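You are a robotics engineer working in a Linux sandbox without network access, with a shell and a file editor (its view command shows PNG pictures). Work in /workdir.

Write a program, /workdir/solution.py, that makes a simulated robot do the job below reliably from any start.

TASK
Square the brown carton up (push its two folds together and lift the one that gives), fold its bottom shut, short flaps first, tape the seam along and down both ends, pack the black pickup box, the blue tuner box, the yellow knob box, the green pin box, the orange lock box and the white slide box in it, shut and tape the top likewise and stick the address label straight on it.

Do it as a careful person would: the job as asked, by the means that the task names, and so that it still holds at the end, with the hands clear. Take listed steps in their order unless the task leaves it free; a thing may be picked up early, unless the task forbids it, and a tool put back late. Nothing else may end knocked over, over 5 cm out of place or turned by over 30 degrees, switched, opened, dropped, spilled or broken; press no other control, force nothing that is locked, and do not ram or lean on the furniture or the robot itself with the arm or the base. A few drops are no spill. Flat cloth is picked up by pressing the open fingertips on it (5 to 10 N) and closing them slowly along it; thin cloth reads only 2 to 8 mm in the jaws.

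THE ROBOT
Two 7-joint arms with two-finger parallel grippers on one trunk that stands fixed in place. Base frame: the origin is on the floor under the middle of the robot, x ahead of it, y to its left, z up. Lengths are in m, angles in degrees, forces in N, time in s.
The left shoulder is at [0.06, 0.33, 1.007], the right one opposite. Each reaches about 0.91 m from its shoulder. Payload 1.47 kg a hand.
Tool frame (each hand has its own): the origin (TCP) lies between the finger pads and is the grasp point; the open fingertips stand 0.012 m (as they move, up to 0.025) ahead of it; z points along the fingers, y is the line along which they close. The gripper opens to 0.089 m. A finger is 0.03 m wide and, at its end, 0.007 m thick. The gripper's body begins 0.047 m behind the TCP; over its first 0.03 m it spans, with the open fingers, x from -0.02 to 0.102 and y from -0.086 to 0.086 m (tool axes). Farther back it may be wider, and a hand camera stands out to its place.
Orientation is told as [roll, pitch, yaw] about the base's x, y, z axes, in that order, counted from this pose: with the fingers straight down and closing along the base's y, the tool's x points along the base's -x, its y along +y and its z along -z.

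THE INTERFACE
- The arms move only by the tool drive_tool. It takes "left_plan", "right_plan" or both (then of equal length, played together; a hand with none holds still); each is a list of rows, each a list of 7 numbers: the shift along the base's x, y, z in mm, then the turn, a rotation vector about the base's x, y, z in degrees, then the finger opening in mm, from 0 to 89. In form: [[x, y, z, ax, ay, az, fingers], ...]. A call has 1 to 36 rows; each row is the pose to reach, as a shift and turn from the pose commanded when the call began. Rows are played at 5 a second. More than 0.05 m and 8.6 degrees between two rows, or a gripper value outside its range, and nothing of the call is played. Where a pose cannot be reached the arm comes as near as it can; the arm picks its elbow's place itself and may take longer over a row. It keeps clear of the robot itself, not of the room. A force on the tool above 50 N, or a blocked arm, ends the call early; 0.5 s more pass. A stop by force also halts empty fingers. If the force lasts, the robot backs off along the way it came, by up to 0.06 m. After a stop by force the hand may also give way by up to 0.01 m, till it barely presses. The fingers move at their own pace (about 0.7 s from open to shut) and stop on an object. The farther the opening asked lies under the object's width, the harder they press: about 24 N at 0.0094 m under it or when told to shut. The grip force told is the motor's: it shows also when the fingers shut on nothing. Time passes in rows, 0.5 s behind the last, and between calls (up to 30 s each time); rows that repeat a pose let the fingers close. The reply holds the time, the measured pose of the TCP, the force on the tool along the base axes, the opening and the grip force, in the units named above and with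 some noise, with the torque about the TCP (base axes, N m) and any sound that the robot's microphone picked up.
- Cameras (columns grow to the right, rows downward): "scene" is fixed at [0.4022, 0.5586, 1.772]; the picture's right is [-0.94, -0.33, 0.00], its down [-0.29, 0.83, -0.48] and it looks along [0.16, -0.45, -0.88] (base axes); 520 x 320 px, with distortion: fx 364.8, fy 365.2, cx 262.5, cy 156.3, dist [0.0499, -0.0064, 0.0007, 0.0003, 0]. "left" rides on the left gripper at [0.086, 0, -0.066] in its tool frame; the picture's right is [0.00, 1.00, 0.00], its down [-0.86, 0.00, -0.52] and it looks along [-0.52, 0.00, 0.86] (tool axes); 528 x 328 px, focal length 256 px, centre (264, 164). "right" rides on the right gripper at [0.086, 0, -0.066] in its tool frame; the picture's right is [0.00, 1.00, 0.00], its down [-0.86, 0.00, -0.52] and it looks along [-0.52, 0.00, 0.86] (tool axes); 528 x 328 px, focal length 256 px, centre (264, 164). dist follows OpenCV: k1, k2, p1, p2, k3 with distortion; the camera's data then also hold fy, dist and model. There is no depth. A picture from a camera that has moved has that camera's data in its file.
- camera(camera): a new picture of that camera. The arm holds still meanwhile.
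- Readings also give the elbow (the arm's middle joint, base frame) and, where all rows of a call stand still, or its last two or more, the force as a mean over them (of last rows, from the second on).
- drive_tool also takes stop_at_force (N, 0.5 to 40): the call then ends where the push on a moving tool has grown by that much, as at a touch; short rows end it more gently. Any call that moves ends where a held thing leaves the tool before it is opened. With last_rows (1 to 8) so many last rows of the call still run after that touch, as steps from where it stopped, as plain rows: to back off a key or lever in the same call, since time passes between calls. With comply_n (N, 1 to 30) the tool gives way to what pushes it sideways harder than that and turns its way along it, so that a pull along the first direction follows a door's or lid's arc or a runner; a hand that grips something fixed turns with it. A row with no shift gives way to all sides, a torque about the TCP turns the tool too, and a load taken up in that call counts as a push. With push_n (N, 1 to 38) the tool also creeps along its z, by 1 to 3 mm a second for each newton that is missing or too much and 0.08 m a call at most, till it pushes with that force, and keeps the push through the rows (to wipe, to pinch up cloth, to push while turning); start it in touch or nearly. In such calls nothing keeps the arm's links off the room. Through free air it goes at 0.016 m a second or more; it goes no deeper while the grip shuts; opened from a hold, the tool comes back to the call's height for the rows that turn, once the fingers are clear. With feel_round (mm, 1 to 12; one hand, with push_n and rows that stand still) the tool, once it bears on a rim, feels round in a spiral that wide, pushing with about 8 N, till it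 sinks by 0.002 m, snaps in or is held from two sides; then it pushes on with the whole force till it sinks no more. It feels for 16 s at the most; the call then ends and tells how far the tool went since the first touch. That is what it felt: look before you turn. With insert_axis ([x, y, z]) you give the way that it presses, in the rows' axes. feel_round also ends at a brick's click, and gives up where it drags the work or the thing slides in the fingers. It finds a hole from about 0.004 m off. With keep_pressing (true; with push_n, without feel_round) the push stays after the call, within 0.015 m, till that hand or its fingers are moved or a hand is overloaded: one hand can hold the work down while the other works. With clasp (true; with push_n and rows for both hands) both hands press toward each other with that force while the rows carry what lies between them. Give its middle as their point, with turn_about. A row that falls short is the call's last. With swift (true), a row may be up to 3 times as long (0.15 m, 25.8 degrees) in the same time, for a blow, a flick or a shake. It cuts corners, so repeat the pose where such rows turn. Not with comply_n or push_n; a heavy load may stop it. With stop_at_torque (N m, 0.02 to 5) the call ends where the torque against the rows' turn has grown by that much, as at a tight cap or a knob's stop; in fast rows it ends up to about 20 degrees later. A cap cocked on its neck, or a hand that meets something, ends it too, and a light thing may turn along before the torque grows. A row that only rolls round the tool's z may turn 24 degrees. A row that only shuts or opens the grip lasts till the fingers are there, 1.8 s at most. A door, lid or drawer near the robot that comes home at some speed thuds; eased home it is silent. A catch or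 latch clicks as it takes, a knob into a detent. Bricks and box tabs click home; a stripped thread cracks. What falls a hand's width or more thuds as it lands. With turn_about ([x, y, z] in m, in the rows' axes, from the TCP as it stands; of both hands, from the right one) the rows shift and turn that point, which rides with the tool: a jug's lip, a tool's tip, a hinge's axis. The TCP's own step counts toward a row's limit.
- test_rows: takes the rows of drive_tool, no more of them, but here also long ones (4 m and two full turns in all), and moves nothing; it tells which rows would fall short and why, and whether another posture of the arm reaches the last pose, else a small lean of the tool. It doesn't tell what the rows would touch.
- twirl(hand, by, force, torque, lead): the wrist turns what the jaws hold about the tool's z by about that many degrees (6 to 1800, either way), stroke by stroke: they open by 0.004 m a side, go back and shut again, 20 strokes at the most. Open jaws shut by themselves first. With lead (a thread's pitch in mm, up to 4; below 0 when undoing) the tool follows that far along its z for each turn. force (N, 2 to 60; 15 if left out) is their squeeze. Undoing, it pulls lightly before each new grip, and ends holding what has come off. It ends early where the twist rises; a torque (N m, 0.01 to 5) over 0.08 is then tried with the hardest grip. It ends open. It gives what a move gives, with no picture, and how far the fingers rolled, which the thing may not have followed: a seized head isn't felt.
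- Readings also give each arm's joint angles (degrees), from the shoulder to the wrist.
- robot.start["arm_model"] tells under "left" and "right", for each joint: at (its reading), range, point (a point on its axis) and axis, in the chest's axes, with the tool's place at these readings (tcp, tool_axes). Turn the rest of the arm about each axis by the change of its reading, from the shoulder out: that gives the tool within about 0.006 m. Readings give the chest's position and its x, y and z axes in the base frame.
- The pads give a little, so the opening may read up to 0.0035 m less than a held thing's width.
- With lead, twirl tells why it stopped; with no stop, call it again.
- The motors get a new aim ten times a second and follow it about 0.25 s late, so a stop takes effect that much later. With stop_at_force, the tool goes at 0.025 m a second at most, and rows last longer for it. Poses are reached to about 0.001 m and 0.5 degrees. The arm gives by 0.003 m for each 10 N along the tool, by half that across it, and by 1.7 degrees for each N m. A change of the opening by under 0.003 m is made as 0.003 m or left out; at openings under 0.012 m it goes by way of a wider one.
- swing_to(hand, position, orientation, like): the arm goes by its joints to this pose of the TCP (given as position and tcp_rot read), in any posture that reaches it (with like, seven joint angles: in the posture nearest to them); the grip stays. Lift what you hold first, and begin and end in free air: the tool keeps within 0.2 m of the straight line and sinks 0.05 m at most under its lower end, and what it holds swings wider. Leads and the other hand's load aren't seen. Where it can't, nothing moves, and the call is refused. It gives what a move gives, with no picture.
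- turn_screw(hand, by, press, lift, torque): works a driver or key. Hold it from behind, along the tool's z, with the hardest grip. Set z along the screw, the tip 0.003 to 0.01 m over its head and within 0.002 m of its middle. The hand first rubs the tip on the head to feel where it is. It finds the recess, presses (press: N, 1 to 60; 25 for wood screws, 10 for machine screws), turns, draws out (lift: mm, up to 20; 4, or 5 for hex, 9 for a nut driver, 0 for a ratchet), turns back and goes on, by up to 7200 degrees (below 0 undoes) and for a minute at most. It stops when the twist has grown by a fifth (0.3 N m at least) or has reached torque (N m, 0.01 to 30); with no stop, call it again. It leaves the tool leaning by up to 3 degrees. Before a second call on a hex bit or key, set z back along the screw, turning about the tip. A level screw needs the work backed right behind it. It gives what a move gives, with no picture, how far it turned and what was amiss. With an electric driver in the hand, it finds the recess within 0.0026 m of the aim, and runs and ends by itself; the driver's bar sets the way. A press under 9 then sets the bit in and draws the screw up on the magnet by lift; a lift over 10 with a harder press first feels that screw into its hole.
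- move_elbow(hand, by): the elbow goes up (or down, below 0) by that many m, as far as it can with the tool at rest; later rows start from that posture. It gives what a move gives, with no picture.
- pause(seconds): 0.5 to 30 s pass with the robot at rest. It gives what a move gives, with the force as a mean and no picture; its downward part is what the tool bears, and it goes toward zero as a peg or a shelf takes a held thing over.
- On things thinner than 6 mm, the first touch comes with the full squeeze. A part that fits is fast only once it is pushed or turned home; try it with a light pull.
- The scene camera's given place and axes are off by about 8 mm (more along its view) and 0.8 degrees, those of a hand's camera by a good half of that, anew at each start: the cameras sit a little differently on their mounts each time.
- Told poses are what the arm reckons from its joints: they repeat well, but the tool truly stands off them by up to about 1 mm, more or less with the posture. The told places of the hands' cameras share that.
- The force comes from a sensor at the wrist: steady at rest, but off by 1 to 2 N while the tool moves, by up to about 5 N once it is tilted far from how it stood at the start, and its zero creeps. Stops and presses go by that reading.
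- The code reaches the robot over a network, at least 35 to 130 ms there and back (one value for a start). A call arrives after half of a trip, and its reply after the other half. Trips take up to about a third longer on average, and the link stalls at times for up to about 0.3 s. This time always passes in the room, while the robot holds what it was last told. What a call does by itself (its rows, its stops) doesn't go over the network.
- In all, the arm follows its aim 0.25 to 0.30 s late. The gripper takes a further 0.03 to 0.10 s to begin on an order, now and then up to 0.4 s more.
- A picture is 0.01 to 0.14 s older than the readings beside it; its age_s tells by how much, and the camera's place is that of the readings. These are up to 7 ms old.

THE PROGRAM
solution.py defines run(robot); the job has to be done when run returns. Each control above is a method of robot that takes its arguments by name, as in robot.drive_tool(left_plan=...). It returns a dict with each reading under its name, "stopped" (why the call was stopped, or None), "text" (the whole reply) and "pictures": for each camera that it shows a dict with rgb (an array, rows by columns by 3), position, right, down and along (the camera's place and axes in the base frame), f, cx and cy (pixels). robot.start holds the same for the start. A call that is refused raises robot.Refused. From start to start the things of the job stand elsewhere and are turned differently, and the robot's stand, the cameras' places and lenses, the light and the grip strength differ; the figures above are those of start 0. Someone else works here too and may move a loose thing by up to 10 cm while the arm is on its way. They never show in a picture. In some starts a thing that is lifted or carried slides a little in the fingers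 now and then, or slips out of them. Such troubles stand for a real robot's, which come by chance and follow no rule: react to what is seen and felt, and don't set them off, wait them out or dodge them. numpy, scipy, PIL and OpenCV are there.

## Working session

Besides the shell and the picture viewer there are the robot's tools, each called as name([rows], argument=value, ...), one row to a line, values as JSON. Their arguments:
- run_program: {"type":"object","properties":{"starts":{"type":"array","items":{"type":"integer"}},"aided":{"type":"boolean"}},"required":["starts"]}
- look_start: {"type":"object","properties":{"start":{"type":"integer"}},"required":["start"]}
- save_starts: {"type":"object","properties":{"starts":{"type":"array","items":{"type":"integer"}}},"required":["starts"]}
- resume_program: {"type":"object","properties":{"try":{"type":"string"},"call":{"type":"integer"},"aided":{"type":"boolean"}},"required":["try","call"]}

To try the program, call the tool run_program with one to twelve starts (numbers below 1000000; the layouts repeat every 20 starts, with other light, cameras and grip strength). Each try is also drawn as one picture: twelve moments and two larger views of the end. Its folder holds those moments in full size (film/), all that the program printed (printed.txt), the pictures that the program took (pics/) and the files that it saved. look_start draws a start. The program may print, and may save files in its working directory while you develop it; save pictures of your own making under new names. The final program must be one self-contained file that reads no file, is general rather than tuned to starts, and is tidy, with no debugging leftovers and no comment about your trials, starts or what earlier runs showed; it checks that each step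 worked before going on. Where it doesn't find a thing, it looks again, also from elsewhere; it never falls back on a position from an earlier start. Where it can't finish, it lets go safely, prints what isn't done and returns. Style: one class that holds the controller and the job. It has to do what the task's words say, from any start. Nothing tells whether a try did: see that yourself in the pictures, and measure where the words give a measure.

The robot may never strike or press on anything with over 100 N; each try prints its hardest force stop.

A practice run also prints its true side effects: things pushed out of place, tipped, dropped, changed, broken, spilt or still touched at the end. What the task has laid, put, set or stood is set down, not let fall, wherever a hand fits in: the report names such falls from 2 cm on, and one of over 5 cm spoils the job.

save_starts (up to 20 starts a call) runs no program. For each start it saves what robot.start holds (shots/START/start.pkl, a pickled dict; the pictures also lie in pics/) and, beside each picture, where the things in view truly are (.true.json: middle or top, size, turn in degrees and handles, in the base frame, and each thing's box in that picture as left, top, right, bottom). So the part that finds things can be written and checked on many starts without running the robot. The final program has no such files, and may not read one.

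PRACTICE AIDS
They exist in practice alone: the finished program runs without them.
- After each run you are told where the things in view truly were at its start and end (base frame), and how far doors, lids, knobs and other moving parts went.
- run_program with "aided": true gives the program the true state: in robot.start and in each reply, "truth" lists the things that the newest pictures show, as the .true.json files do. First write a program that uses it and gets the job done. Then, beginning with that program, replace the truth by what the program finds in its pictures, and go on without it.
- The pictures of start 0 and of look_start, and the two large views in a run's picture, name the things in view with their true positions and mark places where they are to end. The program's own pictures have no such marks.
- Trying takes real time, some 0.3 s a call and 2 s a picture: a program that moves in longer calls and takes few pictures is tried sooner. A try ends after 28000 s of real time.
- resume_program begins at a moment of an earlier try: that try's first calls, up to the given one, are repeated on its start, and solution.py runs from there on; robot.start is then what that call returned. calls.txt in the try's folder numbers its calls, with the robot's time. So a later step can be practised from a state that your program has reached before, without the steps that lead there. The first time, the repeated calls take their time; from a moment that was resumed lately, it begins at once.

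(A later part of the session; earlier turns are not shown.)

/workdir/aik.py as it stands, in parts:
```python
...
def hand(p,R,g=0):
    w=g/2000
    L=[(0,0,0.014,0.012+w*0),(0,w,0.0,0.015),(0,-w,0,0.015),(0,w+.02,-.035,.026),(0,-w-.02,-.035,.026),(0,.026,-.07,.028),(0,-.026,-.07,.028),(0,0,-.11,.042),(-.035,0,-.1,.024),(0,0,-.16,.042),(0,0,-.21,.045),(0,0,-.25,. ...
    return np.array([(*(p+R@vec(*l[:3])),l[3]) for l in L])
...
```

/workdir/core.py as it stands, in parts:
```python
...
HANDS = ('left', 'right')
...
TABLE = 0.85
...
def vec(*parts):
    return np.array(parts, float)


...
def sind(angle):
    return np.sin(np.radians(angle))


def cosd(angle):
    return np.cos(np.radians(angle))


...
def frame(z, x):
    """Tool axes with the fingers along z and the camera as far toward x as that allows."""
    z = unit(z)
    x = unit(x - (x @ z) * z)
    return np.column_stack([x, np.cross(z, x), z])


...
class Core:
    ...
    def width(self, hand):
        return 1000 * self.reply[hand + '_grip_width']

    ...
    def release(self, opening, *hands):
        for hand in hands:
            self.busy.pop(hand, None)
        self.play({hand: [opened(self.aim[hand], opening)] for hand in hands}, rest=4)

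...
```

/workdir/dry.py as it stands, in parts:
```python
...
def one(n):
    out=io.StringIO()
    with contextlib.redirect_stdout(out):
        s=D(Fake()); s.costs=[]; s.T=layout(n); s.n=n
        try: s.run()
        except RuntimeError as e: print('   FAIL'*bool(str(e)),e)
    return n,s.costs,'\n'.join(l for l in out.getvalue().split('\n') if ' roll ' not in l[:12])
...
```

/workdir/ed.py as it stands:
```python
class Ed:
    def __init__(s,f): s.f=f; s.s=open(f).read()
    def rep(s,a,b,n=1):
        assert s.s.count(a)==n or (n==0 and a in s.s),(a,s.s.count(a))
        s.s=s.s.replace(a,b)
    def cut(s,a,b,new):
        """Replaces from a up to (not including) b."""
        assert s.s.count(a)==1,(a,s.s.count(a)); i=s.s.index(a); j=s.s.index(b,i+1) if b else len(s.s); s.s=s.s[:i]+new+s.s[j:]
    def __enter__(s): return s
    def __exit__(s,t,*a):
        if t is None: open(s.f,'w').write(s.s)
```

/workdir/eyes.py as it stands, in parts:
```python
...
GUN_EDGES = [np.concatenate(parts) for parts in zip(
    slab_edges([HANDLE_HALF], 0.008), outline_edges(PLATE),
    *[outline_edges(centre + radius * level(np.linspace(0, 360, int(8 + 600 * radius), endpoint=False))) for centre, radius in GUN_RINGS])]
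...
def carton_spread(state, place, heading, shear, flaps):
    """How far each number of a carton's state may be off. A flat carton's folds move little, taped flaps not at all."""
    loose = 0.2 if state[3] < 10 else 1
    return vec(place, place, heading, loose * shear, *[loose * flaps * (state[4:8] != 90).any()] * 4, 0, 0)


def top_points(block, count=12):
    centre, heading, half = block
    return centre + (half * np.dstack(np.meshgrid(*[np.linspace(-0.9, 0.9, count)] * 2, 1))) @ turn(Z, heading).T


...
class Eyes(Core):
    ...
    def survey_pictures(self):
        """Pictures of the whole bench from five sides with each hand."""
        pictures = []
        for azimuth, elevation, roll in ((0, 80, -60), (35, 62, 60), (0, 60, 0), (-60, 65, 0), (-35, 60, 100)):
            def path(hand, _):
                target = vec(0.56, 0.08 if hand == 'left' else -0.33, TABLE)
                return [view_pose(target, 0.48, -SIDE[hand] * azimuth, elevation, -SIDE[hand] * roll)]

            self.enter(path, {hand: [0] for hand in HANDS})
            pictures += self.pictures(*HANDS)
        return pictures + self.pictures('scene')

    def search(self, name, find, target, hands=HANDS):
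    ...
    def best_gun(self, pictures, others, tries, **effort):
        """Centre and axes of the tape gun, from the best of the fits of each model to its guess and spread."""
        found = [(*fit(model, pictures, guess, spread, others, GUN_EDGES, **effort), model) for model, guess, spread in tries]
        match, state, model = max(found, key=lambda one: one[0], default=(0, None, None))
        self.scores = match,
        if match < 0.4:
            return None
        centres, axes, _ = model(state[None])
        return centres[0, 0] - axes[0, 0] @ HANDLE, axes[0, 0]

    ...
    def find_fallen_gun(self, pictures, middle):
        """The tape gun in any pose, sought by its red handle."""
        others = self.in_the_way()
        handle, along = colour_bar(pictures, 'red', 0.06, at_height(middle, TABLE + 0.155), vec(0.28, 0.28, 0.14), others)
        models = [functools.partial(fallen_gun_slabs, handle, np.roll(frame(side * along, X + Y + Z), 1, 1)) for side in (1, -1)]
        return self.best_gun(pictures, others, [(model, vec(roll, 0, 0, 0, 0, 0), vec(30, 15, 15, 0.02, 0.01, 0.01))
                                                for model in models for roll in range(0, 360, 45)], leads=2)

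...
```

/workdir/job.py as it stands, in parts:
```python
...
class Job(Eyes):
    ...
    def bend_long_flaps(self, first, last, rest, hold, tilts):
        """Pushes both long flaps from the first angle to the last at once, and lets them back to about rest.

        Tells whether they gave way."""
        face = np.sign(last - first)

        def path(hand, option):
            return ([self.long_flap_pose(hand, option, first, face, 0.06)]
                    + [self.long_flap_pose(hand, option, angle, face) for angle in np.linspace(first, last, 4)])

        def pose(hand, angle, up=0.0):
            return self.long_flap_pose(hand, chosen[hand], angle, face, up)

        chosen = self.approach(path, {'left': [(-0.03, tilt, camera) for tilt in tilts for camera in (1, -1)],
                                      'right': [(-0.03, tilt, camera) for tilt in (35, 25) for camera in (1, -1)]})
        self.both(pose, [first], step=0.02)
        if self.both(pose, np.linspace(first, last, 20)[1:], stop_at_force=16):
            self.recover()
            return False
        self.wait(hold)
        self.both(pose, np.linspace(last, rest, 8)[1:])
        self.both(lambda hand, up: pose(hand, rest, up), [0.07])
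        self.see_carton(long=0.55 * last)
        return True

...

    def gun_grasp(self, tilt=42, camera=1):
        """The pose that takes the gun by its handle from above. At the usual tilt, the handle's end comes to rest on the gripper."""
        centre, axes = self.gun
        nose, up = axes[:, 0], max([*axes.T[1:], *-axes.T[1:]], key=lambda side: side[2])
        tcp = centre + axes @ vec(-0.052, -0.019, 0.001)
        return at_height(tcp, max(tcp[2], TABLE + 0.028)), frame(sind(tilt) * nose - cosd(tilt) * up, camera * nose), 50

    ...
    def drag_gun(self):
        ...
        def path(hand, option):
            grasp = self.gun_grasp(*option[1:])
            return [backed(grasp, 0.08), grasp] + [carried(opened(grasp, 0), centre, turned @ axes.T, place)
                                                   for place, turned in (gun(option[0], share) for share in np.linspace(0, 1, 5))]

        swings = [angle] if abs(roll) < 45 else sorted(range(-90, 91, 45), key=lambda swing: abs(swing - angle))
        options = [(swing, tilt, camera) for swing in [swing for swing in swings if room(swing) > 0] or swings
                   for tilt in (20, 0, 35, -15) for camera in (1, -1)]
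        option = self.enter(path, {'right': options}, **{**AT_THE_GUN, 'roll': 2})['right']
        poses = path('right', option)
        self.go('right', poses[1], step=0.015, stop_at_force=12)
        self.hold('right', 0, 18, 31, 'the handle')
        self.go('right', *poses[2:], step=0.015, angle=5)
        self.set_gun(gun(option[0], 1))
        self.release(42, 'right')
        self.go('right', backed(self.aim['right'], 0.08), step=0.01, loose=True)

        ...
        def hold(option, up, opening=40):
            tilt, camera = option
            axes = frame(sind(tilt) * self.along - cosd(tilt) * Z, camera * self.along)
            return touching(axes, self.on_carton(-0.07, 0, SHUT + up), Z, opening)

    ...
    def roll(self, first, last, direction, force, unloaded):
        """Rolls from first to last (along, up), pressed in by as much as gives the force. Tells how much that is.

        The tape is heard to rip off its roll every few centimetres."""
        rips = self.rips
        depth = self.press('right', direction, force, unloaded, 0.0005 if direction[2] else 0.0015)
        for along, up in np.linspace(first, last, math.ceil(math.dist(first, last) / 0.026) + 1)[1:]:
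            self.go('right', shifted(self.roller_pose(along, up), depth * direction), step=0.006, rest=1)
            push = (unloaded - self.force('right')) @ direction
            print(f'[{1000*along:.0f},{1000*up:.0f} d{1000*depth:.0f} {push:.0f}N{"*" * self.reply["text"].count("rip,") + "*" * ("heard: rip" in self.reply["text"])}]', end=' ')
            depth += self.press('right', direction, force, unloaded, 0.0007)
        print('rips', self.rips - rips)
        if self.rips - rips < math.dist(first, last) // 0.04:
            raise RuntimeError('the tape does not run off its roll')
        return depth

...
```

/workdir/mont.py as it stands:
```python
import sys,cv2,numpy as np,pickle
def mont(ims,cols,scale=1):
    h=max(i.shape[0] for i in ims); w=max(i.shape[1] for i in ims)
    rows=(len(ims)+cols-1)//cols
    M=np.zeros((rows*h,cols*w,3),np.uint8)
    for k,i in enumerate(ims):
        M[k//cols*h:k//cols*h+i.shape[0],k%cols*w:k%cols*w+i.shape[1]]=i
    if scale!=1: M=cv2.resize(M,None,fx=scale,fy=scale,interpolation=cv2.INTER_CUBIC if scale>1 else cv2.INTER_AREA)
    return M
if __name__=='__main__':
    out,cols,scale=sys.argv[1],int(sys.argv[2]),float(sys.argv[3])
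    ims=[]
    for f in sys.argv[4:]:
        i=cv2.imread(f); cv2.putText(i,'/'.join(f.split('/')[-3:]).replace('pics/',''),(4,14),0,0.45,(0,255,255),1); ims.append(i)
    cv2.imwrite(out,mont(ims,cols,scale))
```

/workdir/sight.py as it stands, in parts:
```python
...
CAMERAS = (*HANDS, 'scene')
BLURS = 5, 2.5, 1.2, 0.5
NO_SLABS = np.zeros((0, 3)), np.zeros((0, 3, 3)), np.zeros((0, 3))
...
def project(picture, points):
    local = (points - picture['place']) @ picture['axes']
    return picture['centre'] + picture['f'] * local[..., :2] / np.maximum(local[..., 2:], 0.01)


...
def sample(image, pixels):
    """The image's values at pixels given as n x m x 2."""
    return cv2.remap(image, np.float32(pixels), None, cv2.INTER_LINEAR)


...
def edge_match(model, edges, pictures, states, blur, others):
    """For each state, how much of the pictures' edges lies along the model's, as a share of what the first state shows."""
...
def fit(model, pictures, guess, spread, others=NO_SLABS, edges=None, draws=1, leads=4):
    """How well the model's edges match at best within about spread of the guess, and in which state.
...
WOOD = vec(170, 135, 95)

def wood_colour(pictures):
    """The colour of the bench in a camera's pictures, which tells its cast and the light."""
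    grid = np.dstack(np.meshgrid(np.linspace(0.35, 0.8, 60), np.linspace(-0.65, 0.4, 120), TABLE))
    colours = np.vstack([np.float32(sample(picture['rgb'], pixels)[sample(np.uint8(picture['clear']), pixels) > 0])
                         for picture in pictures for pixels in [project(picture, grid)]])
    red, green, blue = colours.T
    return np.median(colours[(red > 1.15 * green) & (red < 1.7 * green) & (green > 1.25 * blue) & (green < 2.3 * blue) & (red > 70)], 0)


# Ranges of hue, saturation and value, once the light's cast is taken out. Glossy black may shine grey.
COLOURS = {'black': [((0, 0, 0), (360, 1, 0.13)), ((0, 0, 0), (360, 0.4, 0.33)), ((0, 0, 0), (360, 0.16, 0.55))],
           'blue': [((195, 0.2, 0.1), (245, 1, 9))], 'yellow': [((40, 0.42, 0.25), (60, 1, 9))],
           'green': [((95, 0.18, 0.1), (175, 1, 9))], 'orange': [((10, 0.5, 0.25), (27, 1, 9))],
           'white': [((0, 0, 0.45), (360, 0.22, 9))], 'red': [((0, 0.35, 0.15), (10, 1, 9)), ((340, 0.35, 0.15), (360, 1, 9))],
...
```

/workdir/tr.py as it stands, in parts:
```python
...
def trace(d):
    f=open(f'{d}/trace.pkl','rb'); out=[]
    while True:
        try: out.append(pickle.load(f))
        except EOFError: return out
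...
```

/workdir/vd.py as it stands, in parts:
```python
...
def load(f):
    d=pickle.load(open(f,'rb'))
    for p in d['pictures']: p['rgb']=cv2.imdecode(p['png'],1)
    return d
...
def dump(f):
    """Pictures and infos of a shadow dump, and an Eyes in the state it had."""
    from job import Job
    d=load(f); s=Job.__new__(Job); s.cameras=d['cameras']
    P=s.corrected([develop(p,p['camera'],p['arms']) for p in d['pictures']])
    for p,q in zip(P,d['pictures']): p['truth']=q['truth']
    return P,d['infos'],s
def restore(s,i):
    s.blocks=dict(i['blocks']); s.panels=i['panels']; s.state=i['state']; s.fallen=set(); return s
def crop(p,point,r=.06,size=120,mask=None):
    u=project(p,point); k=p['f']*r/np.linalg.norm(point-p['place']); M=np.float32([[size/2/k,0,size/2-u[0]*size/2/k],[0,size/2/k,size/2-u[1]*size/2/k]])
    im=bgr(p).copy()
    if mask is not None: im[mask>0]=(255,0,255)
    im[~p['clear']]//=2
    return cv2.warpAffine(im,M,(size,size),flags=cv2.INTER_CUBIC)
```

```bash
cd /workdir && grep -a 'd11[5-9] \|d12[0-9] ' runs/096_start58/log.txt | cut -c1-200; grep -a -n 'ZYX\|TILTED red' runs/096_start58/log.txt | head -20; cat t30.py
```

```text
#1168 t=1890  d115 there True [ 0.41  0.42  0.43 -4.94 -0.06  0.95] true off [ 0  0  0 -1  0  0  0  0]
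#1174 t=1899  d116 regun [0.63] err [0.3 0.8 0. ] 0.7 at [ 0.601 -0.532] 6
#1193 t=1928  d117 carton [0.49 1.  ] [ 527 -247  -66   91   90   90   90   90    0    1] err [1 0 0 0 0 0 0 0] 
#1198 t=1935 BAD d118 gun [0.15] NONE 
#1206 t=1946 BAD d119 gun [0.11] NONE 
#1260 t=2012 BAD d120 gun [0.11] NONE 
#1260 t=2012 BAD d121 fallen [0.62] err [-46.2 165.7 -19.1] -178.4 at [ 0.577 -0.327] 106
#1277 t=2066  d122 carton [0.49 1.  ] [ 525 -245  -66   94   90   90   90   90    0    1] err [-1  2  0  3  0  0  0  0] 
#1283 t=2074 BAD d123 gun [0.2] NONE 
#1291 t=2084 BAD d124 gun [0.11] NONE 
#1346 t=2150 BAD d125 gun [0.1] NONE 
#1346 t=2150  d126 fallen [0.61] err [0.1 0.5 2.9] -0.5 at [ 0.626 -0.492] -78
#1367 t=2211  d127 carton [0.49 1.  ] [ 527 -247  -66   91   90   90   90   90    0    1] err [1 0 0 0 0 0 0 0] 
#1372 t=2217 BAD d128 gun [0.12] NONE 
#1379 t=2226 BAD d129 gun [0.11] NONE 
305:#1198 t=1935 TILTED red tape gun 90
308:#1206 t=1946 TILTED red tape gun 90
315:#1260 t=2012 TILTED red tape gun 90
317:#1260 t=2012 TILTED red tape gun 90
319:#1260 t=2012 ZYX [106.   4.  77.]
326:#1283 t=2074 TILTED red tape gun 90
329:#1291 t=2084 TILTED red tape gun 90
336:#1346 t=2150 TILTED red tape gun 90
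338:#1346 t=2150 TILTED red tape gun 90
340:#1346 t=2150 ZYX [-78.  -6.  92.]
348:#1372 t=2217 TILTED red tape gun 90
351:#1379 t=2226 TILTED red tape gun 90
359:#1433 t=2292 TILTED red tape gun 90
361:#1433 t=2292 TILTED red tape gun 90
363:#1433 t=2292 ZYX [-78.  -6.  91.]
370:#1451 t=2349 TILTED red tape gun 92
373:#1457 t=2356 TILTED red tape gun 92
380:#1511 t=2422 TILTED red tape gun 92
382:#1511 t=2422 TILTED red tape gun 92
384:#1511 t=2422 ZYX [-79.  -5.  94.]
from vd import *
import sys
ims=[]
for a in sys.argv[2:]:
    d=load(f'runs/{sys.argv[1]}/look{int(a):03}.pkl')
    for p in d['pictures'][:3]: ims.append(cv2.resize(np.uint8(255*(bgr(p)/255)**.8),(440,272)))
    while len(ims)%3: ims.append(ims[-1]*0)
cv2.imwrite('m.png',np.vstack([np.hstack(ims[i:i+3]) for i in range(0,len(ims),3)]))
```

```bash
cd /workdir && sed -n 296,400p runs/096_start58/log.txt | grep -av 'TILTED' | cut -c1-220
```

```text
#1168 t=1890  d115 there True [ 0.41  0.42  0.43 -4.94 -0.06  0.95] true off [ 0  0  0 -1  0  0  0  0]
#1174 t=1899  d116 regun [0.63] err [0.3 0.8 0. ] 0.7 at [ 0.601 -0.532] 6
   stop: stopped in row 17 (right hand): the held thing left the tool; the commanded pose is now the measured one {'right': (11.0, 42.0)} [39.699999999999996, 0.0]
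   !! a thing slipped out of the fingers q [36.0, 20.0, 13.0, 103.0, 10.0, 29.0, -26.0] [23.0, -14.0, -40.0, 129.0, 32.0, 29.0, 60.0] gap 192 balls 20,19
Could not tape the top from the other end: a thing slipped out of the fingers
#1180 t=1912 RECOVER
   look: [(25, 50, 90), (25, 50, 180)] cost 0.8 L 0.5 R 0.3 gap 245
#1193 t=1928  d117 carton [0.49 1.  ] [ 527 -247  -66   91   90   90   90   90    0    1] err [1 0 0 0 0 0 0 0] 
   look: [(25, 50, 180)] cost 0.3 L 0.0 R 0.3 gap 428
#1198 t=1935 BAD d118 gun [0.15] NONE 
   look: [(0, 80, 0)] cost 0.3 L 0.0 R 0.3 gap 370
#1206 t=1946 BAD d119 gun [0.11] NONE 
   survey_pictures: [0, 0] cost 1.1 L 0.7 R 0.4 gap 58
   survey_pictures: [0, 0] cost 0.9 L 0.6 R 0.3 gap 95
   survey_pictures: [0, 0] cost 1.4 L 0.5 R 0.9 gap 233
   survey_pictures: [0, 0] cost 0.9 L 0.4 R 0.5 gap 520
   survey_pictures: [0, 0] cost 0.9 L 0.2 R 0.7 gap 520
#1260 t=2012 BAD d120 gun [0.11] NONE 
#1260 t=2012 BAD d121 fallen [0.62] err [-46.2 165.7 -19.1] -178.4 at [ 0.577 -0.327] 106
#1260 t=2012 ZYX [106.   4.  77.]
   drag_gun: [(-90, 35, 1)] cost 0.9 L 0.0 R 0.9 gap 520
Could not tape the top from the other end: the handle is not between the fingers 51.2
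#1266 t=2052 RECOVER
   look: [(25, 50, 90), (25, 50, -90)] cost 0.8 L 0.4 R 0.4 gap 300
#1277 t=2066  d122 carton [0.49 1.  ] [ 525 -245  -66   94   90   90   90   90    0    1] err [-1  2  0  3  0  0  0  0] 
   look: [(25, 50, -90)] cost 0.4 L 0.0 R 0.4 gap 385
#1283 t=2074 BAD d123 gun [0.2] NONE 
   look: [(0, 80, 0)] cost 0.4 L 0.0 R 0.4 gap 234
#1291 t=2084 BAD d124 gun [0.11] NONE 
   survey_pictures: [0, 0] cost 1.1 L 0.7 R 0.4 gap 58
   survey_pictures: [0, 0] cost 0.9 L 0.6 R 0.3 gap 95
   survey_pictures: [0, 0] cost 1.4 L 0.5 R 0.9 gap 233
   survey_pictures: [0, 0] cost 0.9 L 0.4 R 0.5 gap 520
   survey_pictures: [0, 0] cost 0.9 L 0.2 R 0.7 gap 520
#1346 t=2150 BAD d125 gun [0.1] NONE 
#1346 t=2150  d126 fallen [0.61] err [0.1 0.5 2.9] -0.5 at [ 0.626 -0.492] -78
#1346 t=2150 ZYX [-78.  -6.  92.]
   drag_gun: [(90, 20, 1)] cost 9.5 L 0.0 R 9.5 gap 471
       r: strain 0.4@6.0/7 q=[-51, 7, 33, 134, -111, 34, 56] short 0 roll -0@1.5
Could not tape the top from the other end: the handle is not between the fingers 50.8
#1357 t=2200 RECOVER
   look: [(25, 50, 90), (25, 50, 180)] cost 0.7 L 0.4 R 0.3 gap 245
#1367 t=2211  d127 carton [0.49 1.  ] [ 527 -247  -66   91   90   90   90   90    0    1] err [1 0 0 0 0 0 0 0] 
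   look: [(25, 50, 180)] cost 0.3 L 0.0 R 0.3 gap 400
#1372 t=2217 BAD d128 gun [0.12] NONE 
   look: [(0, 80, 0)] cost 0.3 L 0.0 R 0.3 gap 341
#1379 t=2226 BAD d129 gun [0.11] NONE 
   survey_pictures: [0, 0] cost 1.1 L 0.7 R 0.3 gap 58
   survey_pictures: [0, 0] cost 0.9 L 0.6 R 0.3 gap 95
   survey_pictures: [0, 0] cost 1.4 L 0.5 R 0.9 gap 233
   posture asked [ 56. -60.  -8. 140.  61. -13. -65.] got [ 54. -60.  -8. 142.  53. -12. -57.]
   survey_pictures: [0, 0] cost 0.9 L 0.4 R 0.5 gap 520
   survey_pictures: [0, 0] cost 0.9 L 0.2 R 0.7 gap 520
#1433 t=2292 BAD d130 gun [0.11] NONE 
#1433 t=2292  d131 fallen [0.62] err [-0.6 -0.   3. ] -0.6 at [ 0.628 -0.501] -78
#1433 t=2292 ZYX [-78.  -6.  91.]
   drag_gun: [(90, 20, 1)] cost 8.5 L 0.0 R 8.5 gap 435
       r: strain 0.5@6.0/7 q=[10, 7, -29, 134, -111, 28, 60] short 0 roll 0@1.0
Could not tape the top from the other end: the handle is not between the fingers 50.8
Not done: tape the top from the other end, put the tape gun back, take the label, stick the label on, smooth the label
#1444 t=2342 STEP 99 clear the hands
   look: [(25, 50, 90)] cost 0.3 L 0.0 R 0.3 gap 520
#1451 t=2349 BAD d132 gun [0.16] NONE 
   look: [(0, 80, 0)] cost 0.2 L 0.0 R 0.2 gap 520
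#1457 t=2356 BAD d133 gun [0.11] NONE 
   survey_pictures: [0, 0] cost 1.1 L 0.7 R 0.3 gap 58
   survey_pictures: [0, 0] cost 0.9 L 0.6 R 0.3 gap 95
   survey_pictures: [0, 0] cost 1.4 L 0.5 R 0.9 gap 233
   survey_pictures: [0, 0] cost 0.9 L 0.4 R 0.5 gap 520
   survey_pictures: [0, 0] cost 0.9 L 0.2 R 0.7 gap 520
#1511 t=2422 BAD d134 gun [0.11] NONE 
#1511 t=2422  d135 fallen [0.61] err [-0.5  0.6  4.1] 0.3 at [ 0.627 -0.51 ] -79
#1511 t=2422 ZYX [-79.  -5.  94.]
   drag_gun: [(90, 20, 1)] cost 11.3 L 0.0 R 11.3 gap 482
       r: strain 0.4@6.0/7 q=[-25, 6, 7, 134, -110, 33, 58] short 0 roll -2@1.0
Could not clear the hands: the handle is not between the fingers 50.5
#1522 t=2472 RECOVER
   look: [(25, 50, 90), (25, 50, 180)] cost 0.7 L 0.4 R 0.3 gap 245
#1532 t=2483  d136 carton [0.5 1. ] [ 527 -247  -66   91   90   90   90   90    0    1] err [1 1 0 0 0 0 0 0] 
   look: [(25, 50, 90)] cost 0.3 L 0.0 R 0.3 gap 356
#1538 t=2490 BAD d137 gun [0.13] NONE 
   look: [(0, 80, 0)] cost 0.2 L 0.0 R 0.2 gap 353
#1544 t=2497 BAD d138 gun [0.11] NONE 
   survey_pictures: [0, 0] cost 1.1 L 0.6 R 0.3 gap 58
   survey_pictures: [0, 0] cost 0.9 L 0.6 R 0.3 gap 95
   survey_pictures: [0, 0] cost 1.4 L 0.5 R 0.9 gap 233
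   survey_pictures: [0, 0] cost 0.9 L 0.4 R 0.5 gap 520
```

```bash
cd /workdir && python t30.py 096_start58 123 124 && cat tr.py && python - <<'EOF'
from tr import *
T={t[0]:t for t in trace('runs/096_start58')}
for n in range(1347,1358):
    t=T[n]; r=t[3]
    print(n,t[1],r['right_position'],r['right_tcp_rot'],r['right_ft_force'],r['right_grip_width'],r['stopped'])
EOF
```

```text
import pickle,glob,sys; from core import *
np.set_printoptions(linewidth=220,suppress=True)
def trace(d):
    f=open(f'{d}/trace.pkl','rb'); out=[]
    while True:
        try: out.append(pickle.load(f))
        except EOFError: return out
def swings(pattern):
    for d in sorted(glob.glob(pattern)):
        last=None
        for n,k,a,r in trace(d):
            if k=='swing_to' and last: h=a['hand']; yield d,n,h,vec(*last[h+'_joint angles']),vec(*a['like']),r if isinstance(r,str) else vec(*r[h+'_joint angles']),vec(*last[HANDS[h=='left']+'_joint angles']),last
            if isinstance(r,dict) and 'left_joint angles' in r: last=r
1347 swing_to [0.4346, -0.4678, 1.2385] [19.4, 11.3, -73.7] [1.0, -1.3, 1.8] 0.0 None
1348 swing_to [0.4511, -0.4436, 1.2572] [18.1, 5.5, -109.6] [1.3, -1.2, 1.9] 0.0 None
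1349 swing_to [0.4862, -0.4209, 1.2412] [23.4, 5.0, -141.8] [0.9, -0.8, 1.9] 0.0 None
1350 swing_to [0.5301, -0.4103, 1.1908] [27.6, 11.4, -170.4] [0.7, -0.7, 2.2] 0.0 None
1351 swing_to [0.5697, -0.41, 1.1148] [25.7, 20.9, 163.3] [0.3, -0.3, 2.3] 0.0 None
1352 swing_to [0.5944, -0.4131, 1.0271] [14.9, 28.3, 134.2] [0.7, -0.2, 2.3] 0.0 None
1353 swing_to [0.6048, -0.409, 0.9494] [-1.9, 26.7, 101.9] [0.7, -0.4, 2.1] 0.0 None
1354 drive_tool [0.6057, -0.4092, 0.9497] [-1.6, 26.2, 101.9] [0.7, -0.4, 2.0] 0.0505 None
1355 drive_tool [0.6155, -0.4434, 0.878] [-1.6, 26.2, 101.9] [0.4, -0.4, 3.5] 0.0505 None
1356 drive_tool [0.6157, -0.4428, 0.8795] [-1.2, 26.3, 102.2] [-0.2, -0.6, 4.9] 0.0341 None
1357 drive_tool [0.6154, -0.443, 0.8781] [-1.2, 26.3, 102.2] [1.0, -0.5, 2.1] 0.0508 None
```

View /workdir/m.png

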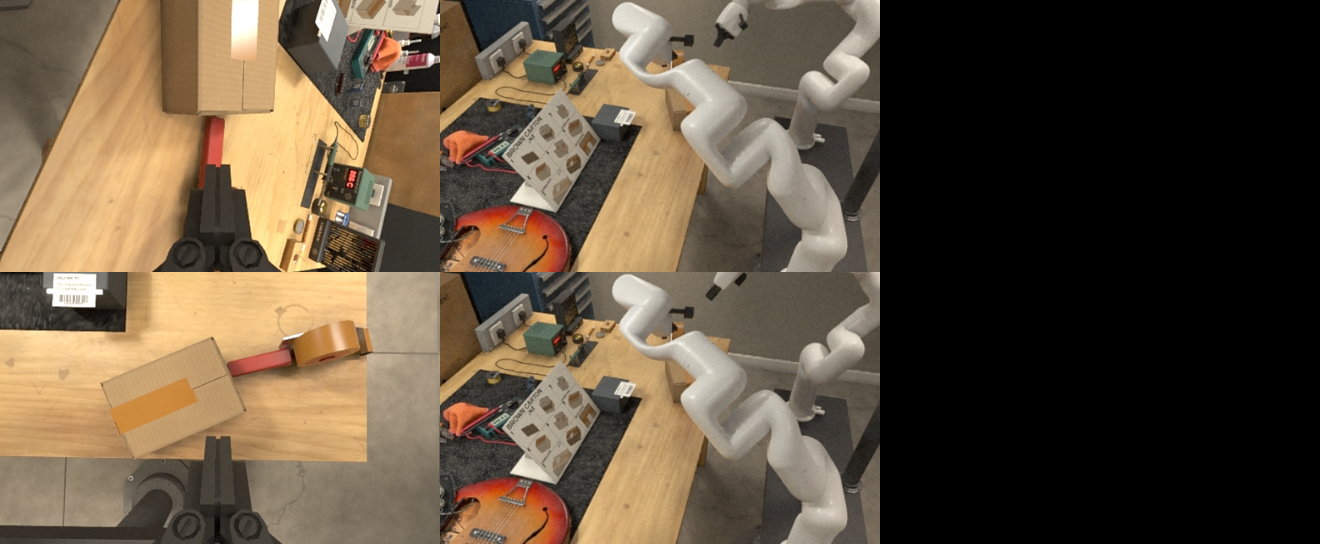

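```bash
cd /workdir && cat > t41.py <<'EOF'
from vd import *
import sys
for run in sorted(glob.glob('runs/09[36]*')):
    d=load(f'{run}/look002.pkl'); print(run[5:],*[f"{c} {d['cameras'][c][1]}" for c in CAMERAS])
EOF
python t41.py; cat runs/096_start42/printed.txt | head; grep -a 'orange' runs/096_start51/log.txt | cut -c1-150
```

```text
093_start41 left [138. 108.  73.] right [131. 100.  67.] scene [158. 121.  81.]
093_start44 left [151. 123.  78.] right [143. 113.  75.] scene [165. 134.  88.]
093_start45 left [162. 133.  92.] right [148. 122.  84.] scene [220.5 182.  121. ]
093_start48 left [165. 129.  86.] right [159. 123.  82.] scene [151. 119.  81.]
093_start50 left [148. 117.  80.] right [141. 105.  70.] scene [146. 111.  76.]
093_start51 left [201. 163. 108.] right [192. 147.  99.] scene [151. 121.  82.]
093_start53 left [157. 123.  80.] right [138. 109.  75.] scene [158. 126.  82.]
093_start58 left [157. 115.  71.] right [195. 148.  95.] scene [185. 144.  90.]
096_start41 left [138. 108.  73.] right [131. 100.  67.] scene [158. 121.  81.]
096_start42 left [148. 114.  76.] right [137. 107.  71.] scene [nan nan nan]
096_start43 left [164. 127.  85.] right [141. 108.  72.] scene [132.  98.  63.]
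096_start46 left [134. 107.  75.] right [148. 118.  83.] scene [144. 112.  77.]
096_start48 left [164. 129.  86.] right [159. 123.  82.] scene [151. 120.  81.]
096_start51 left [201. 163. 108.] right [192. 147.  99.] scene [151. 121.  82.]
096_start52 left [195. 155. 105.] right [143. 121.  84.] scene [188. 151.  99.]
096_start55 left [207. 171. 114.] right [171. 134.  88.] scene [179.5 141.   91. ]
numpy/_core/fromnumeric.py:3860: RuntimeWarning: Mean of empty slice.
  return _methods._mean(a, axis=axis, dtype=dtype,
numpy/_core/_methods.py:136: RuntimeWarning: invalid value encountered in divide
  ret = um.true_divide(
finished mishaps 1 call 1095 t=1710 real 1413 cpu 160
#54 t=62  d1 box orange [0.41 0.56] err [-1.5 -1.8  0. ] -0.0 at [0.64  0.129] -10
#88 t=137 BAD d4 box orange [0.66 0.31] NONE 
#166 t=272 BAD d8 box orange [0.64 0.35] err [-2.4 -6.5  0. ] -4.6 at [0.64  0.124] -15
#646 t=1054 STEP 18 pack the orange box
#657 t=1067  d57 box orange [0.45 0.49] err [-0.9  0.7  0. ] 1.7 at [0.641 0.132] -8
   orange: direct 461.5, relay 1.1 left
#668 t=1084  d58 is_at orange False BAD [ 0.    0.6   2.51 -1.76] err [-0.9  0.7  0. ] 1.7 at [0.641 0.132] -8
Could not pack the orange box: the orange box is not where it was
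#691 t=1113  d60 box orange [0.35 0.48] err [-0.9  1.   0. ] 0.5 at [0.641 0.132] -10
   orange: direct 451.2, relay 1.1 left
#699 t=1126  d61 is_at orange True [ 0.54  0.57  3.22 -0.45] err [-0.9  1.   0. ] 0.5 at [0.641 0.132] -10
Could not pack the orange box: a thing slipped out of the fingers
#722 t=1157  d63 box orange [0.46 0.53] err [-1.6 -3.8  0. ] -0.5 at [0.632 0.118] -4
#732 t=1168  d64 box orange [0.46 0.56] err [-0.7 -0.3  0. ] 0.1 at [0.633 0.122] -4
   orange: direct 449.6, relay 1.0 left
#740 t=1183  d65 is_at orange False BAD [0.1  0.62 1.88 0.37] err [-0.7 -0.3  0. ] 0.1 at [0.633 0.122] -4
Could not pack the orange box: the orange box is not where it was
#758 t=1204  d67 box orange [0.43 0.54] err [-2.  -3.4  0. ] -0.7 at [0.632 0.119] -5
#769 t=1219  d68 box orange [0.44 0.5 ] err [-0.3  1.2  0. ] 0.9 at [0.634 0.123] -3
   orange: direct 404.5, relay 1.1 left
#777 t=1235  d69 is_at orange True [ 0.15  0.64  2.74 -0.4 ] err [-0.3  1.2  0. ] 0.9 at [0.634 0.123] -3
#785 t=1250  d70 is_at orange True [0.4  0.64 1.45 0.52] err [-0.8 -1.3  0. ] -0.1 at [ 0.536 -0.031] -3
#794 t=1264  d71 is_at orange True [0.35 0.57 1.22 0.21] err [-0.8 -1.3  0. ] -0.1 at [ 0.536 -0.031] -3
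#802 t=1286  d72 is_at orange True [ 0.48  0.6   6.38 -0.43] err [-2.6 -2.7  2. ] -0.4 at [ 0.522 -0.319] -59Traceback (most recent call last):
  File "/workdir/t41.py", line 4, in <module>
    d=load(f'{run}/look002.pkl'); print(run[5:],*[f"{c} {d['cameras'][c][1]}" for c in CAMERAS])
  File "/workdir/vd.py", line 4, in load
    d=pickle.load(open(f,'rb'))
                  ~~~~^^^^^^^^
FileNotFoundError: [Errno 2] No such file or directory: 'runs/096_start56/look002.pkl'
```

```bash
cd /workdir && cat > t42.py <<'EOF'
from vd import *
from eyes import *
import sys
ims=[]
for f in ('096_start51/look058','096_start51/look065','096_start51/look069','096_start51/look061','096_start51/look004','096_start51/look008'):
    P,infos,s=dump(f'runs/{f}.pkl'); i=[i for i in infos if i.get('name')=='orange'][0]; t=i['true']
    blk=(t[0],t[1],vec(.025,.02,.013))
    for p in P[:2]:
        hsv=cv2.cvtColor(np.float32(cv2.GaussianBlur(p['rgb'],(0,0),.6)/p['wood']*WOOD/255),cv2.COLOR_RGB2HSV)
        v=sample(hsv,project(p,top_points(blk))).reshape(-1,3)
        print(f,p['camera'],np.percentile(v,[10,50,90],axis=0).T.round(2).tolist())
        ims.append(crop(p,t[0],.07,200))
cv2.imwrite('m.png',np.vstack([np.hstack((ims+[ims[0]*0]*4)[i:i+4]) for i in range(0,len(ims),4)]))
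EOF
python t42.py
```

```text
096_start51/look058 left [[28.9, 29.74, 38.33], [0.07, 0.76, 0.82], [0.79, 0.84, 0.85]]
096_start51/look065 left [[26.22, 27.46, 33.02], [0.08, 0.78, 0.84], [0.76, 0.83, 0.85]]
096_start51/look069 left [[26.76, 27.44, 32.96], [0.08, 0.78, 0.84], [0.75, 0.82, 0.84]]
096_start51/look061 left [[23.12, 24.88, 26.96], [0.22, 0.71, 0.88], [0.52, 0.67, 0.81]]
096_start51/look004 left [[0.0, 0.0, 0.0], [0.0, 0.0, 0.0], [0.0, 0.0, 0.0]]
096_start51/look004 right [[26.87, 31.61, 37.99], [0.27, 0.47, 0.78], [0.8, 0.84, 0.88]]
096_start51/look008 left [[0.0, 0.0, 0.0], [0.0, 0.0, 0.0], [0.0, 0.0, 0.0]]
096_start51/look008 right [[27.26, 31.72, 39.33], [0.24, 0.46, 0.75], [0.79, 0.84, 0.86]]
```

View /workdir/m.png

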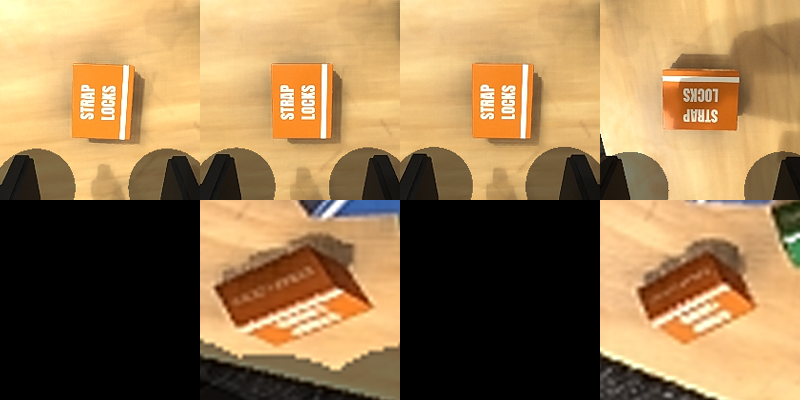

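```bash
cd /workdir && cat > /tmp/e.py <<'EOF'
from ed import Ed
with Ed('sight.py') as e:
    e.rep("'orange': [((10, 0.5, 0.25), (27, 1, 9))],","'orange': [((10, 0.5, 0.25), (27, 1, 9)), ((10, 0.68, 0.6), (34, 1, 9))],")
    e.cut("def wood_colour(pictures):","# Ranges of hue",'''def wood_pixels(picture):
    """The colours in which the picture shows the bench's bare wood."""
    pixels = project(picture, np.dstack(np.meshgrid(np.linspace(0.35, 0.8, 60), np.linspace(-0.65, 0.4, 120), TABLE)))
    colours = np.float32(sample(picture['rgb'], pixels)[sample(np.uint8(picture['clear']), pixels) > 0])
    red, green, blue = colours.T
    return colours[(red > 1.15 * green) & (red < 1.7 * green) & (green > 1.25 * blue) & (green < 2.3 * blue) & (red > 70)]


def wood_colour(pictures):
    """The colour of the bench in a camera's pictures, which tells its cast and the light."""
    return np.median(np.vstack([WOOD, *map(wood_pixels, pictures)]), 0)


''')
with Ed('eyes.py') as e:
    e.rep('''        """Pictures of the whole bench from five sides with each hand."""
        pictures = []''','''        """Pictures of the whole bench from five sides with each hand, and the scene's least hidden one."""
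        pictures, scenes = [], []''')
    e.rep('''            pictures += self.pictures(*HANDS)
        return pictures + self.pictures('scene')''','''            pictures += self.pictures(*HANDS)
            scenes += self.pictures('scene')
        return pictures + [max(scenes, key=lambda scene: len(wood_pixels(scene)))]''')
    e.rep('''        found = [(*fit(model, pictures, guess, spread, others, GUN_EDGES, **effort), model) for model, guess, spread in tries]
        match, state, model = max(found, key=lambda one: one[0], default=(0, None, None))
''','''        def evidence(one):
            return edge_match(one[2], GUN_EDGES, pictures, one[1][None], BLURS[2], NO_SLABS)[0]

        found = [(*fit(model, pictures, guess, spread, others, GUN_EDGES, **effort), model) for model, guess, spread in tries]
        match, state, model = max(found, key=evidence, default=(0, None, None))
''')
    e.rep('''    loose = 0.2 if state[3] < 10 else 1
    return vec(place, place, heading, loose * shear, *[loose * flaps * (state[4:8] != 90).any()] * 4, 0, 0)''',
'''    loose, shut = 0.2 if state[3] < 10 else 1, (state[4:8] == 90).all()
    return vec(place, place, heading, (0.1 if shut or state[9] else loose) * shear, *[loose * flaps * (not shut)] * 4, 0, 0)''')
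    e.rep("A flat carton's folds move little, taped flaps not at all.","The folds of a flat or taped carton move little, taped flaps not at all.")
with Ed('job.py') as e:
    e.rep("def gun_grasp(self, tilt=42, camera=1):","def gun_grasp(self, tilt=42, camera=1, back=0.052):")
    e.rep("tcp = centre + axes @ vec(-0.052, -0.019, 0.001)","tcp = centre + axes @ vec(-back, -0.019, 0.001)")
    e.rep("frame(sind(tilt) * nose - cosd(tilt) * up, camera * nose), 50","frame(sind(tilt) * nose - cosd(tilt) * up, camera * nose), 50 + 12 * abs(up @ axes[:, 1])")
    e.rep("grasp = self.gun_grasp(*option[1:])","grasp = self.gun_grasp(*option[1:], 0.07)")
    e.rep("self.hold('right', 0, 18, 31, 'the handle')","self.hold('right', 0, 18, 42, 'the handle')")
    e.rep("self.release(42, 'right')","self.release(self.width('right') + 22, 'right')")
    e.rep("'right': [(-0.03, tilt, camera) for tilt in (35, 25) for camera in (1, -1)]})","'right': [(-0.03, tilt, 1) for tilt in (35, 25)]})")
    e.rep("if self.rips - rips < math.dist(first, last) // 0.04:","if self.rips - rips < math.dist(first, last) // 0.027:")
EOF
PYTHONPATH=. python /tmp/e.py; cat dry.py; grep -a -h 'bend_long_flaps' runs/09[36]*/log.txt | awk '{print $2,$3,$4,$5,$6,$7}' | sort | uniq -c
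```

```text
"""Offline dry run of the whole job on all layouts: python dry.py [verbose layouts]"""
import sys,time,io,contextlib,inspect,traceback; sys.path.insert(0,'/workdir')
from job import *
from dev import Dev,layout,BOXNAMES
from fake import Fake
from multiprocessing import Pool
import pickle,os; G=pickle.load(open('/workdir/guns.pkl','rb')); UNTIL=os.environ.get('UNTIL')
class D(Dev,Job):
    quiet=True; loud=6; fast=True
    def travel(s,goals):
        if not s.fast: return Job.travel(s,goals)
        for h,q in goals.items(): s.swing(h,q)
        return True
    def hold(s,h,o,*a): s.grip(h,o); s.busy[h]=-1
    def press(s,*a): return 0
    def prise(s,move): move([(2,0)]); return .001
    def pictures(s,*c): return []
    def survey_pictures(s): return []
    def calibrate(s,P): return P
    def look(s,*a,**k): s.travel({h:s.home(h) for h in HANDS if h not in s.busy}); return []
    def find_label(s,P,*a): return vec(*s.T['address label']['centre']),0,LABEL_HALF
    def find_gun(s,P,*a):
        g=G.get(s.n,(-120,-460,3)); return at_height(s.label+vec(g[0],g[1],0)/1000,.879),turn(Z,g[2])
    def refind_gun(s): return s.gun
    def find_box(s,n,P,*a):
        t=s.T[BOXNAMES[n]]; return s.blocks.get(n) or (vec(*t['centre']),t['yaw'],vec(*t['size'])/2)
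    def box_is_at(s,*a): return True
    def carton_is_there(s): return True
    def still_held(s): return True
    def find_gun_seat(s): return np.zeros(4)
    def peel(s,h,o): p=s.label_pinch(o); s.go(h,p); s.label_grasp=p; s.costs.append((f'{h[0]}{o[0]}',5)); return True
    def see_stuck_label(s): return s.on_carton(*LABEL_SPOT)
    def roll(s,a,b,*c): s.go('right',s.roller_pose(*b)); return 0
    def watch_boxes(s,P): pass
    def find_carton(s,P,guesses,reach):
        if 'carton' in s.blocks: return s.state
        t=s.T['brown carton']; return vec(*(vec(*t['centre'])+.07*level(t['yaw']))[:2],t['yaw'],2,0,0,0,0,1,0)
    def insist(s,what,step):
        if what==UNTIL: raise RuntimeError('')
        step(); return True
    def choose(s,*a,**k):
        r=Dev.choose(s,*a,**k); s.last=r[0]; return r
    def enter(s,*a,**k):
        try: return Job.enter(s,*a,**k)
        finally: s.costs.append(([f.function for f in inspect.stack(0)[1:3] if f.function!='approach'][0],s.last))
def one(n):
    out=io.StringIO()
    with contextlib.redirect_stdout(out):
        s=D(Fake()); s.costs=[]; s.T=layout(n); s.n=n
        try: s.run()
        except RuntimeError as e: print('   FAIL'*bool(str(e)),e)
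    return n,s.costs,'\n'.join(l for l in out.getvalue().split('\n') if ' roll ' not in l[:12])
if __name__=='__main__':
    verbose=[int(v) for v in sys.argv[1:]]
    with Pool() as p: R=p.map(one,verbose or range(20),1)
    for n,c,o in R: print(f'{n:2}',' '.join(f"{k.replace('fold_','').replace('bend_','')[:3]}{i}={v:.0f}" for i,(k,v) in enumerate(c) if v>4.5),*[w for w in ('lacks','!!','FAIL') if w in o])
    for n,c,o in R*bool(verbose): print(n,o)
      6 [(-0.03, 28.0, 1.0), (-0.03, 25.0, -1.0)]
      3 [(-0.03, 28.0, 1.0), (-0.03, 35.0, 1.0)]
      2 [(-0.03, 30.0, 1.0), (-0.03, 25.0, -1.0)]
      1 [(-0.03, 30.0, 1.0), (-0.03, 25.0, 1.0)]
      9 [(-0.03, 30.0, 1.0), (-0.03, 35.0, -1.0)]
     14 [(-0.03, 30.0, 1.0), (-0.03, 35.0, 1.0)]
      2 [(-0.03, 40.0, 1.0), (-0.03, 25.0, -1.0)]
      7 [(-0.03, 40.0, 1.0), (-0.03, 25.0, 1.0)]
      3 [(-0.03, 40.0, 1.0), (-0.03, 35.0, -1.0)]
      5 [(-0.03, 40.0, 1.0), (-0.03, 35.0, 1.0)]
```

```bash
cd /workdir && cat > /tmp/e.py <<'EOF'
from ed import Ed
with Ed('eyes.py') as e:
    e.rep("(0.1 if shut or state[9] else loose) * shear","(0.3 if shut or state[9] else loose) * shear")
with Ed('job.py') as e:
    e.rep("// 0.027:","// 0.03:")
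EOF
PYTHONPATH=. python /tmp/e.py; time OMP_NUM_THREADS=1 python dry.py
```

```text
 0 car21=6 l-129=5
 1 l-130=5
 2 l-128=5
 3 l-130=5
 4 l-126=5
 5 l-131=5
 6 car15=5 l-130=5
 7 car17=6 l-127=5
 8 l-131=5 !!
 9 l-129=5
10 l-125=5
11 r-128=5
12 r-129=5
13 l-126=5
14 l-126=5
15 l-127=5
16 l-129=5
17 l-126=5
18 l-128=5
19 car17=6 l-126=5
real	3m4.249s
user	6m1.727s
sys	0m0.846s
```

```bash
cd /workdir && cat > t43.py <<'EOF'
from vd import *
from eyes import *
for ids in ((118,119,120),(123,124,125)):
    P=[]
    for k in ids: Q,infos,s=dump(f'runs/096_start58/look{k:03}.pkl'); P+=Q
    restore(s,infos[0]); r=s.find_fallen_gun(P,infos[0]['args'][0]); print(s.scores,r[0].round(3),Rotation.from_matrix(r[1]).as_euler('ZYX',degrees=True).round(),infos[0]['true'])
EOF
python t43.py
```

```text
(np.float64(0.621064297015056),) [ 0.623 -0.494  0.898] [-77.  -6.  91.] (array([ 0.623, -0.493,  0.896]), -76.0)
(np.float64(0.6137374978464073),) [ 0.626 -0.492  0.899] [-78.  -6.  92.] (array([ 0.626, -0.492,  0.896]), -77.0)
```

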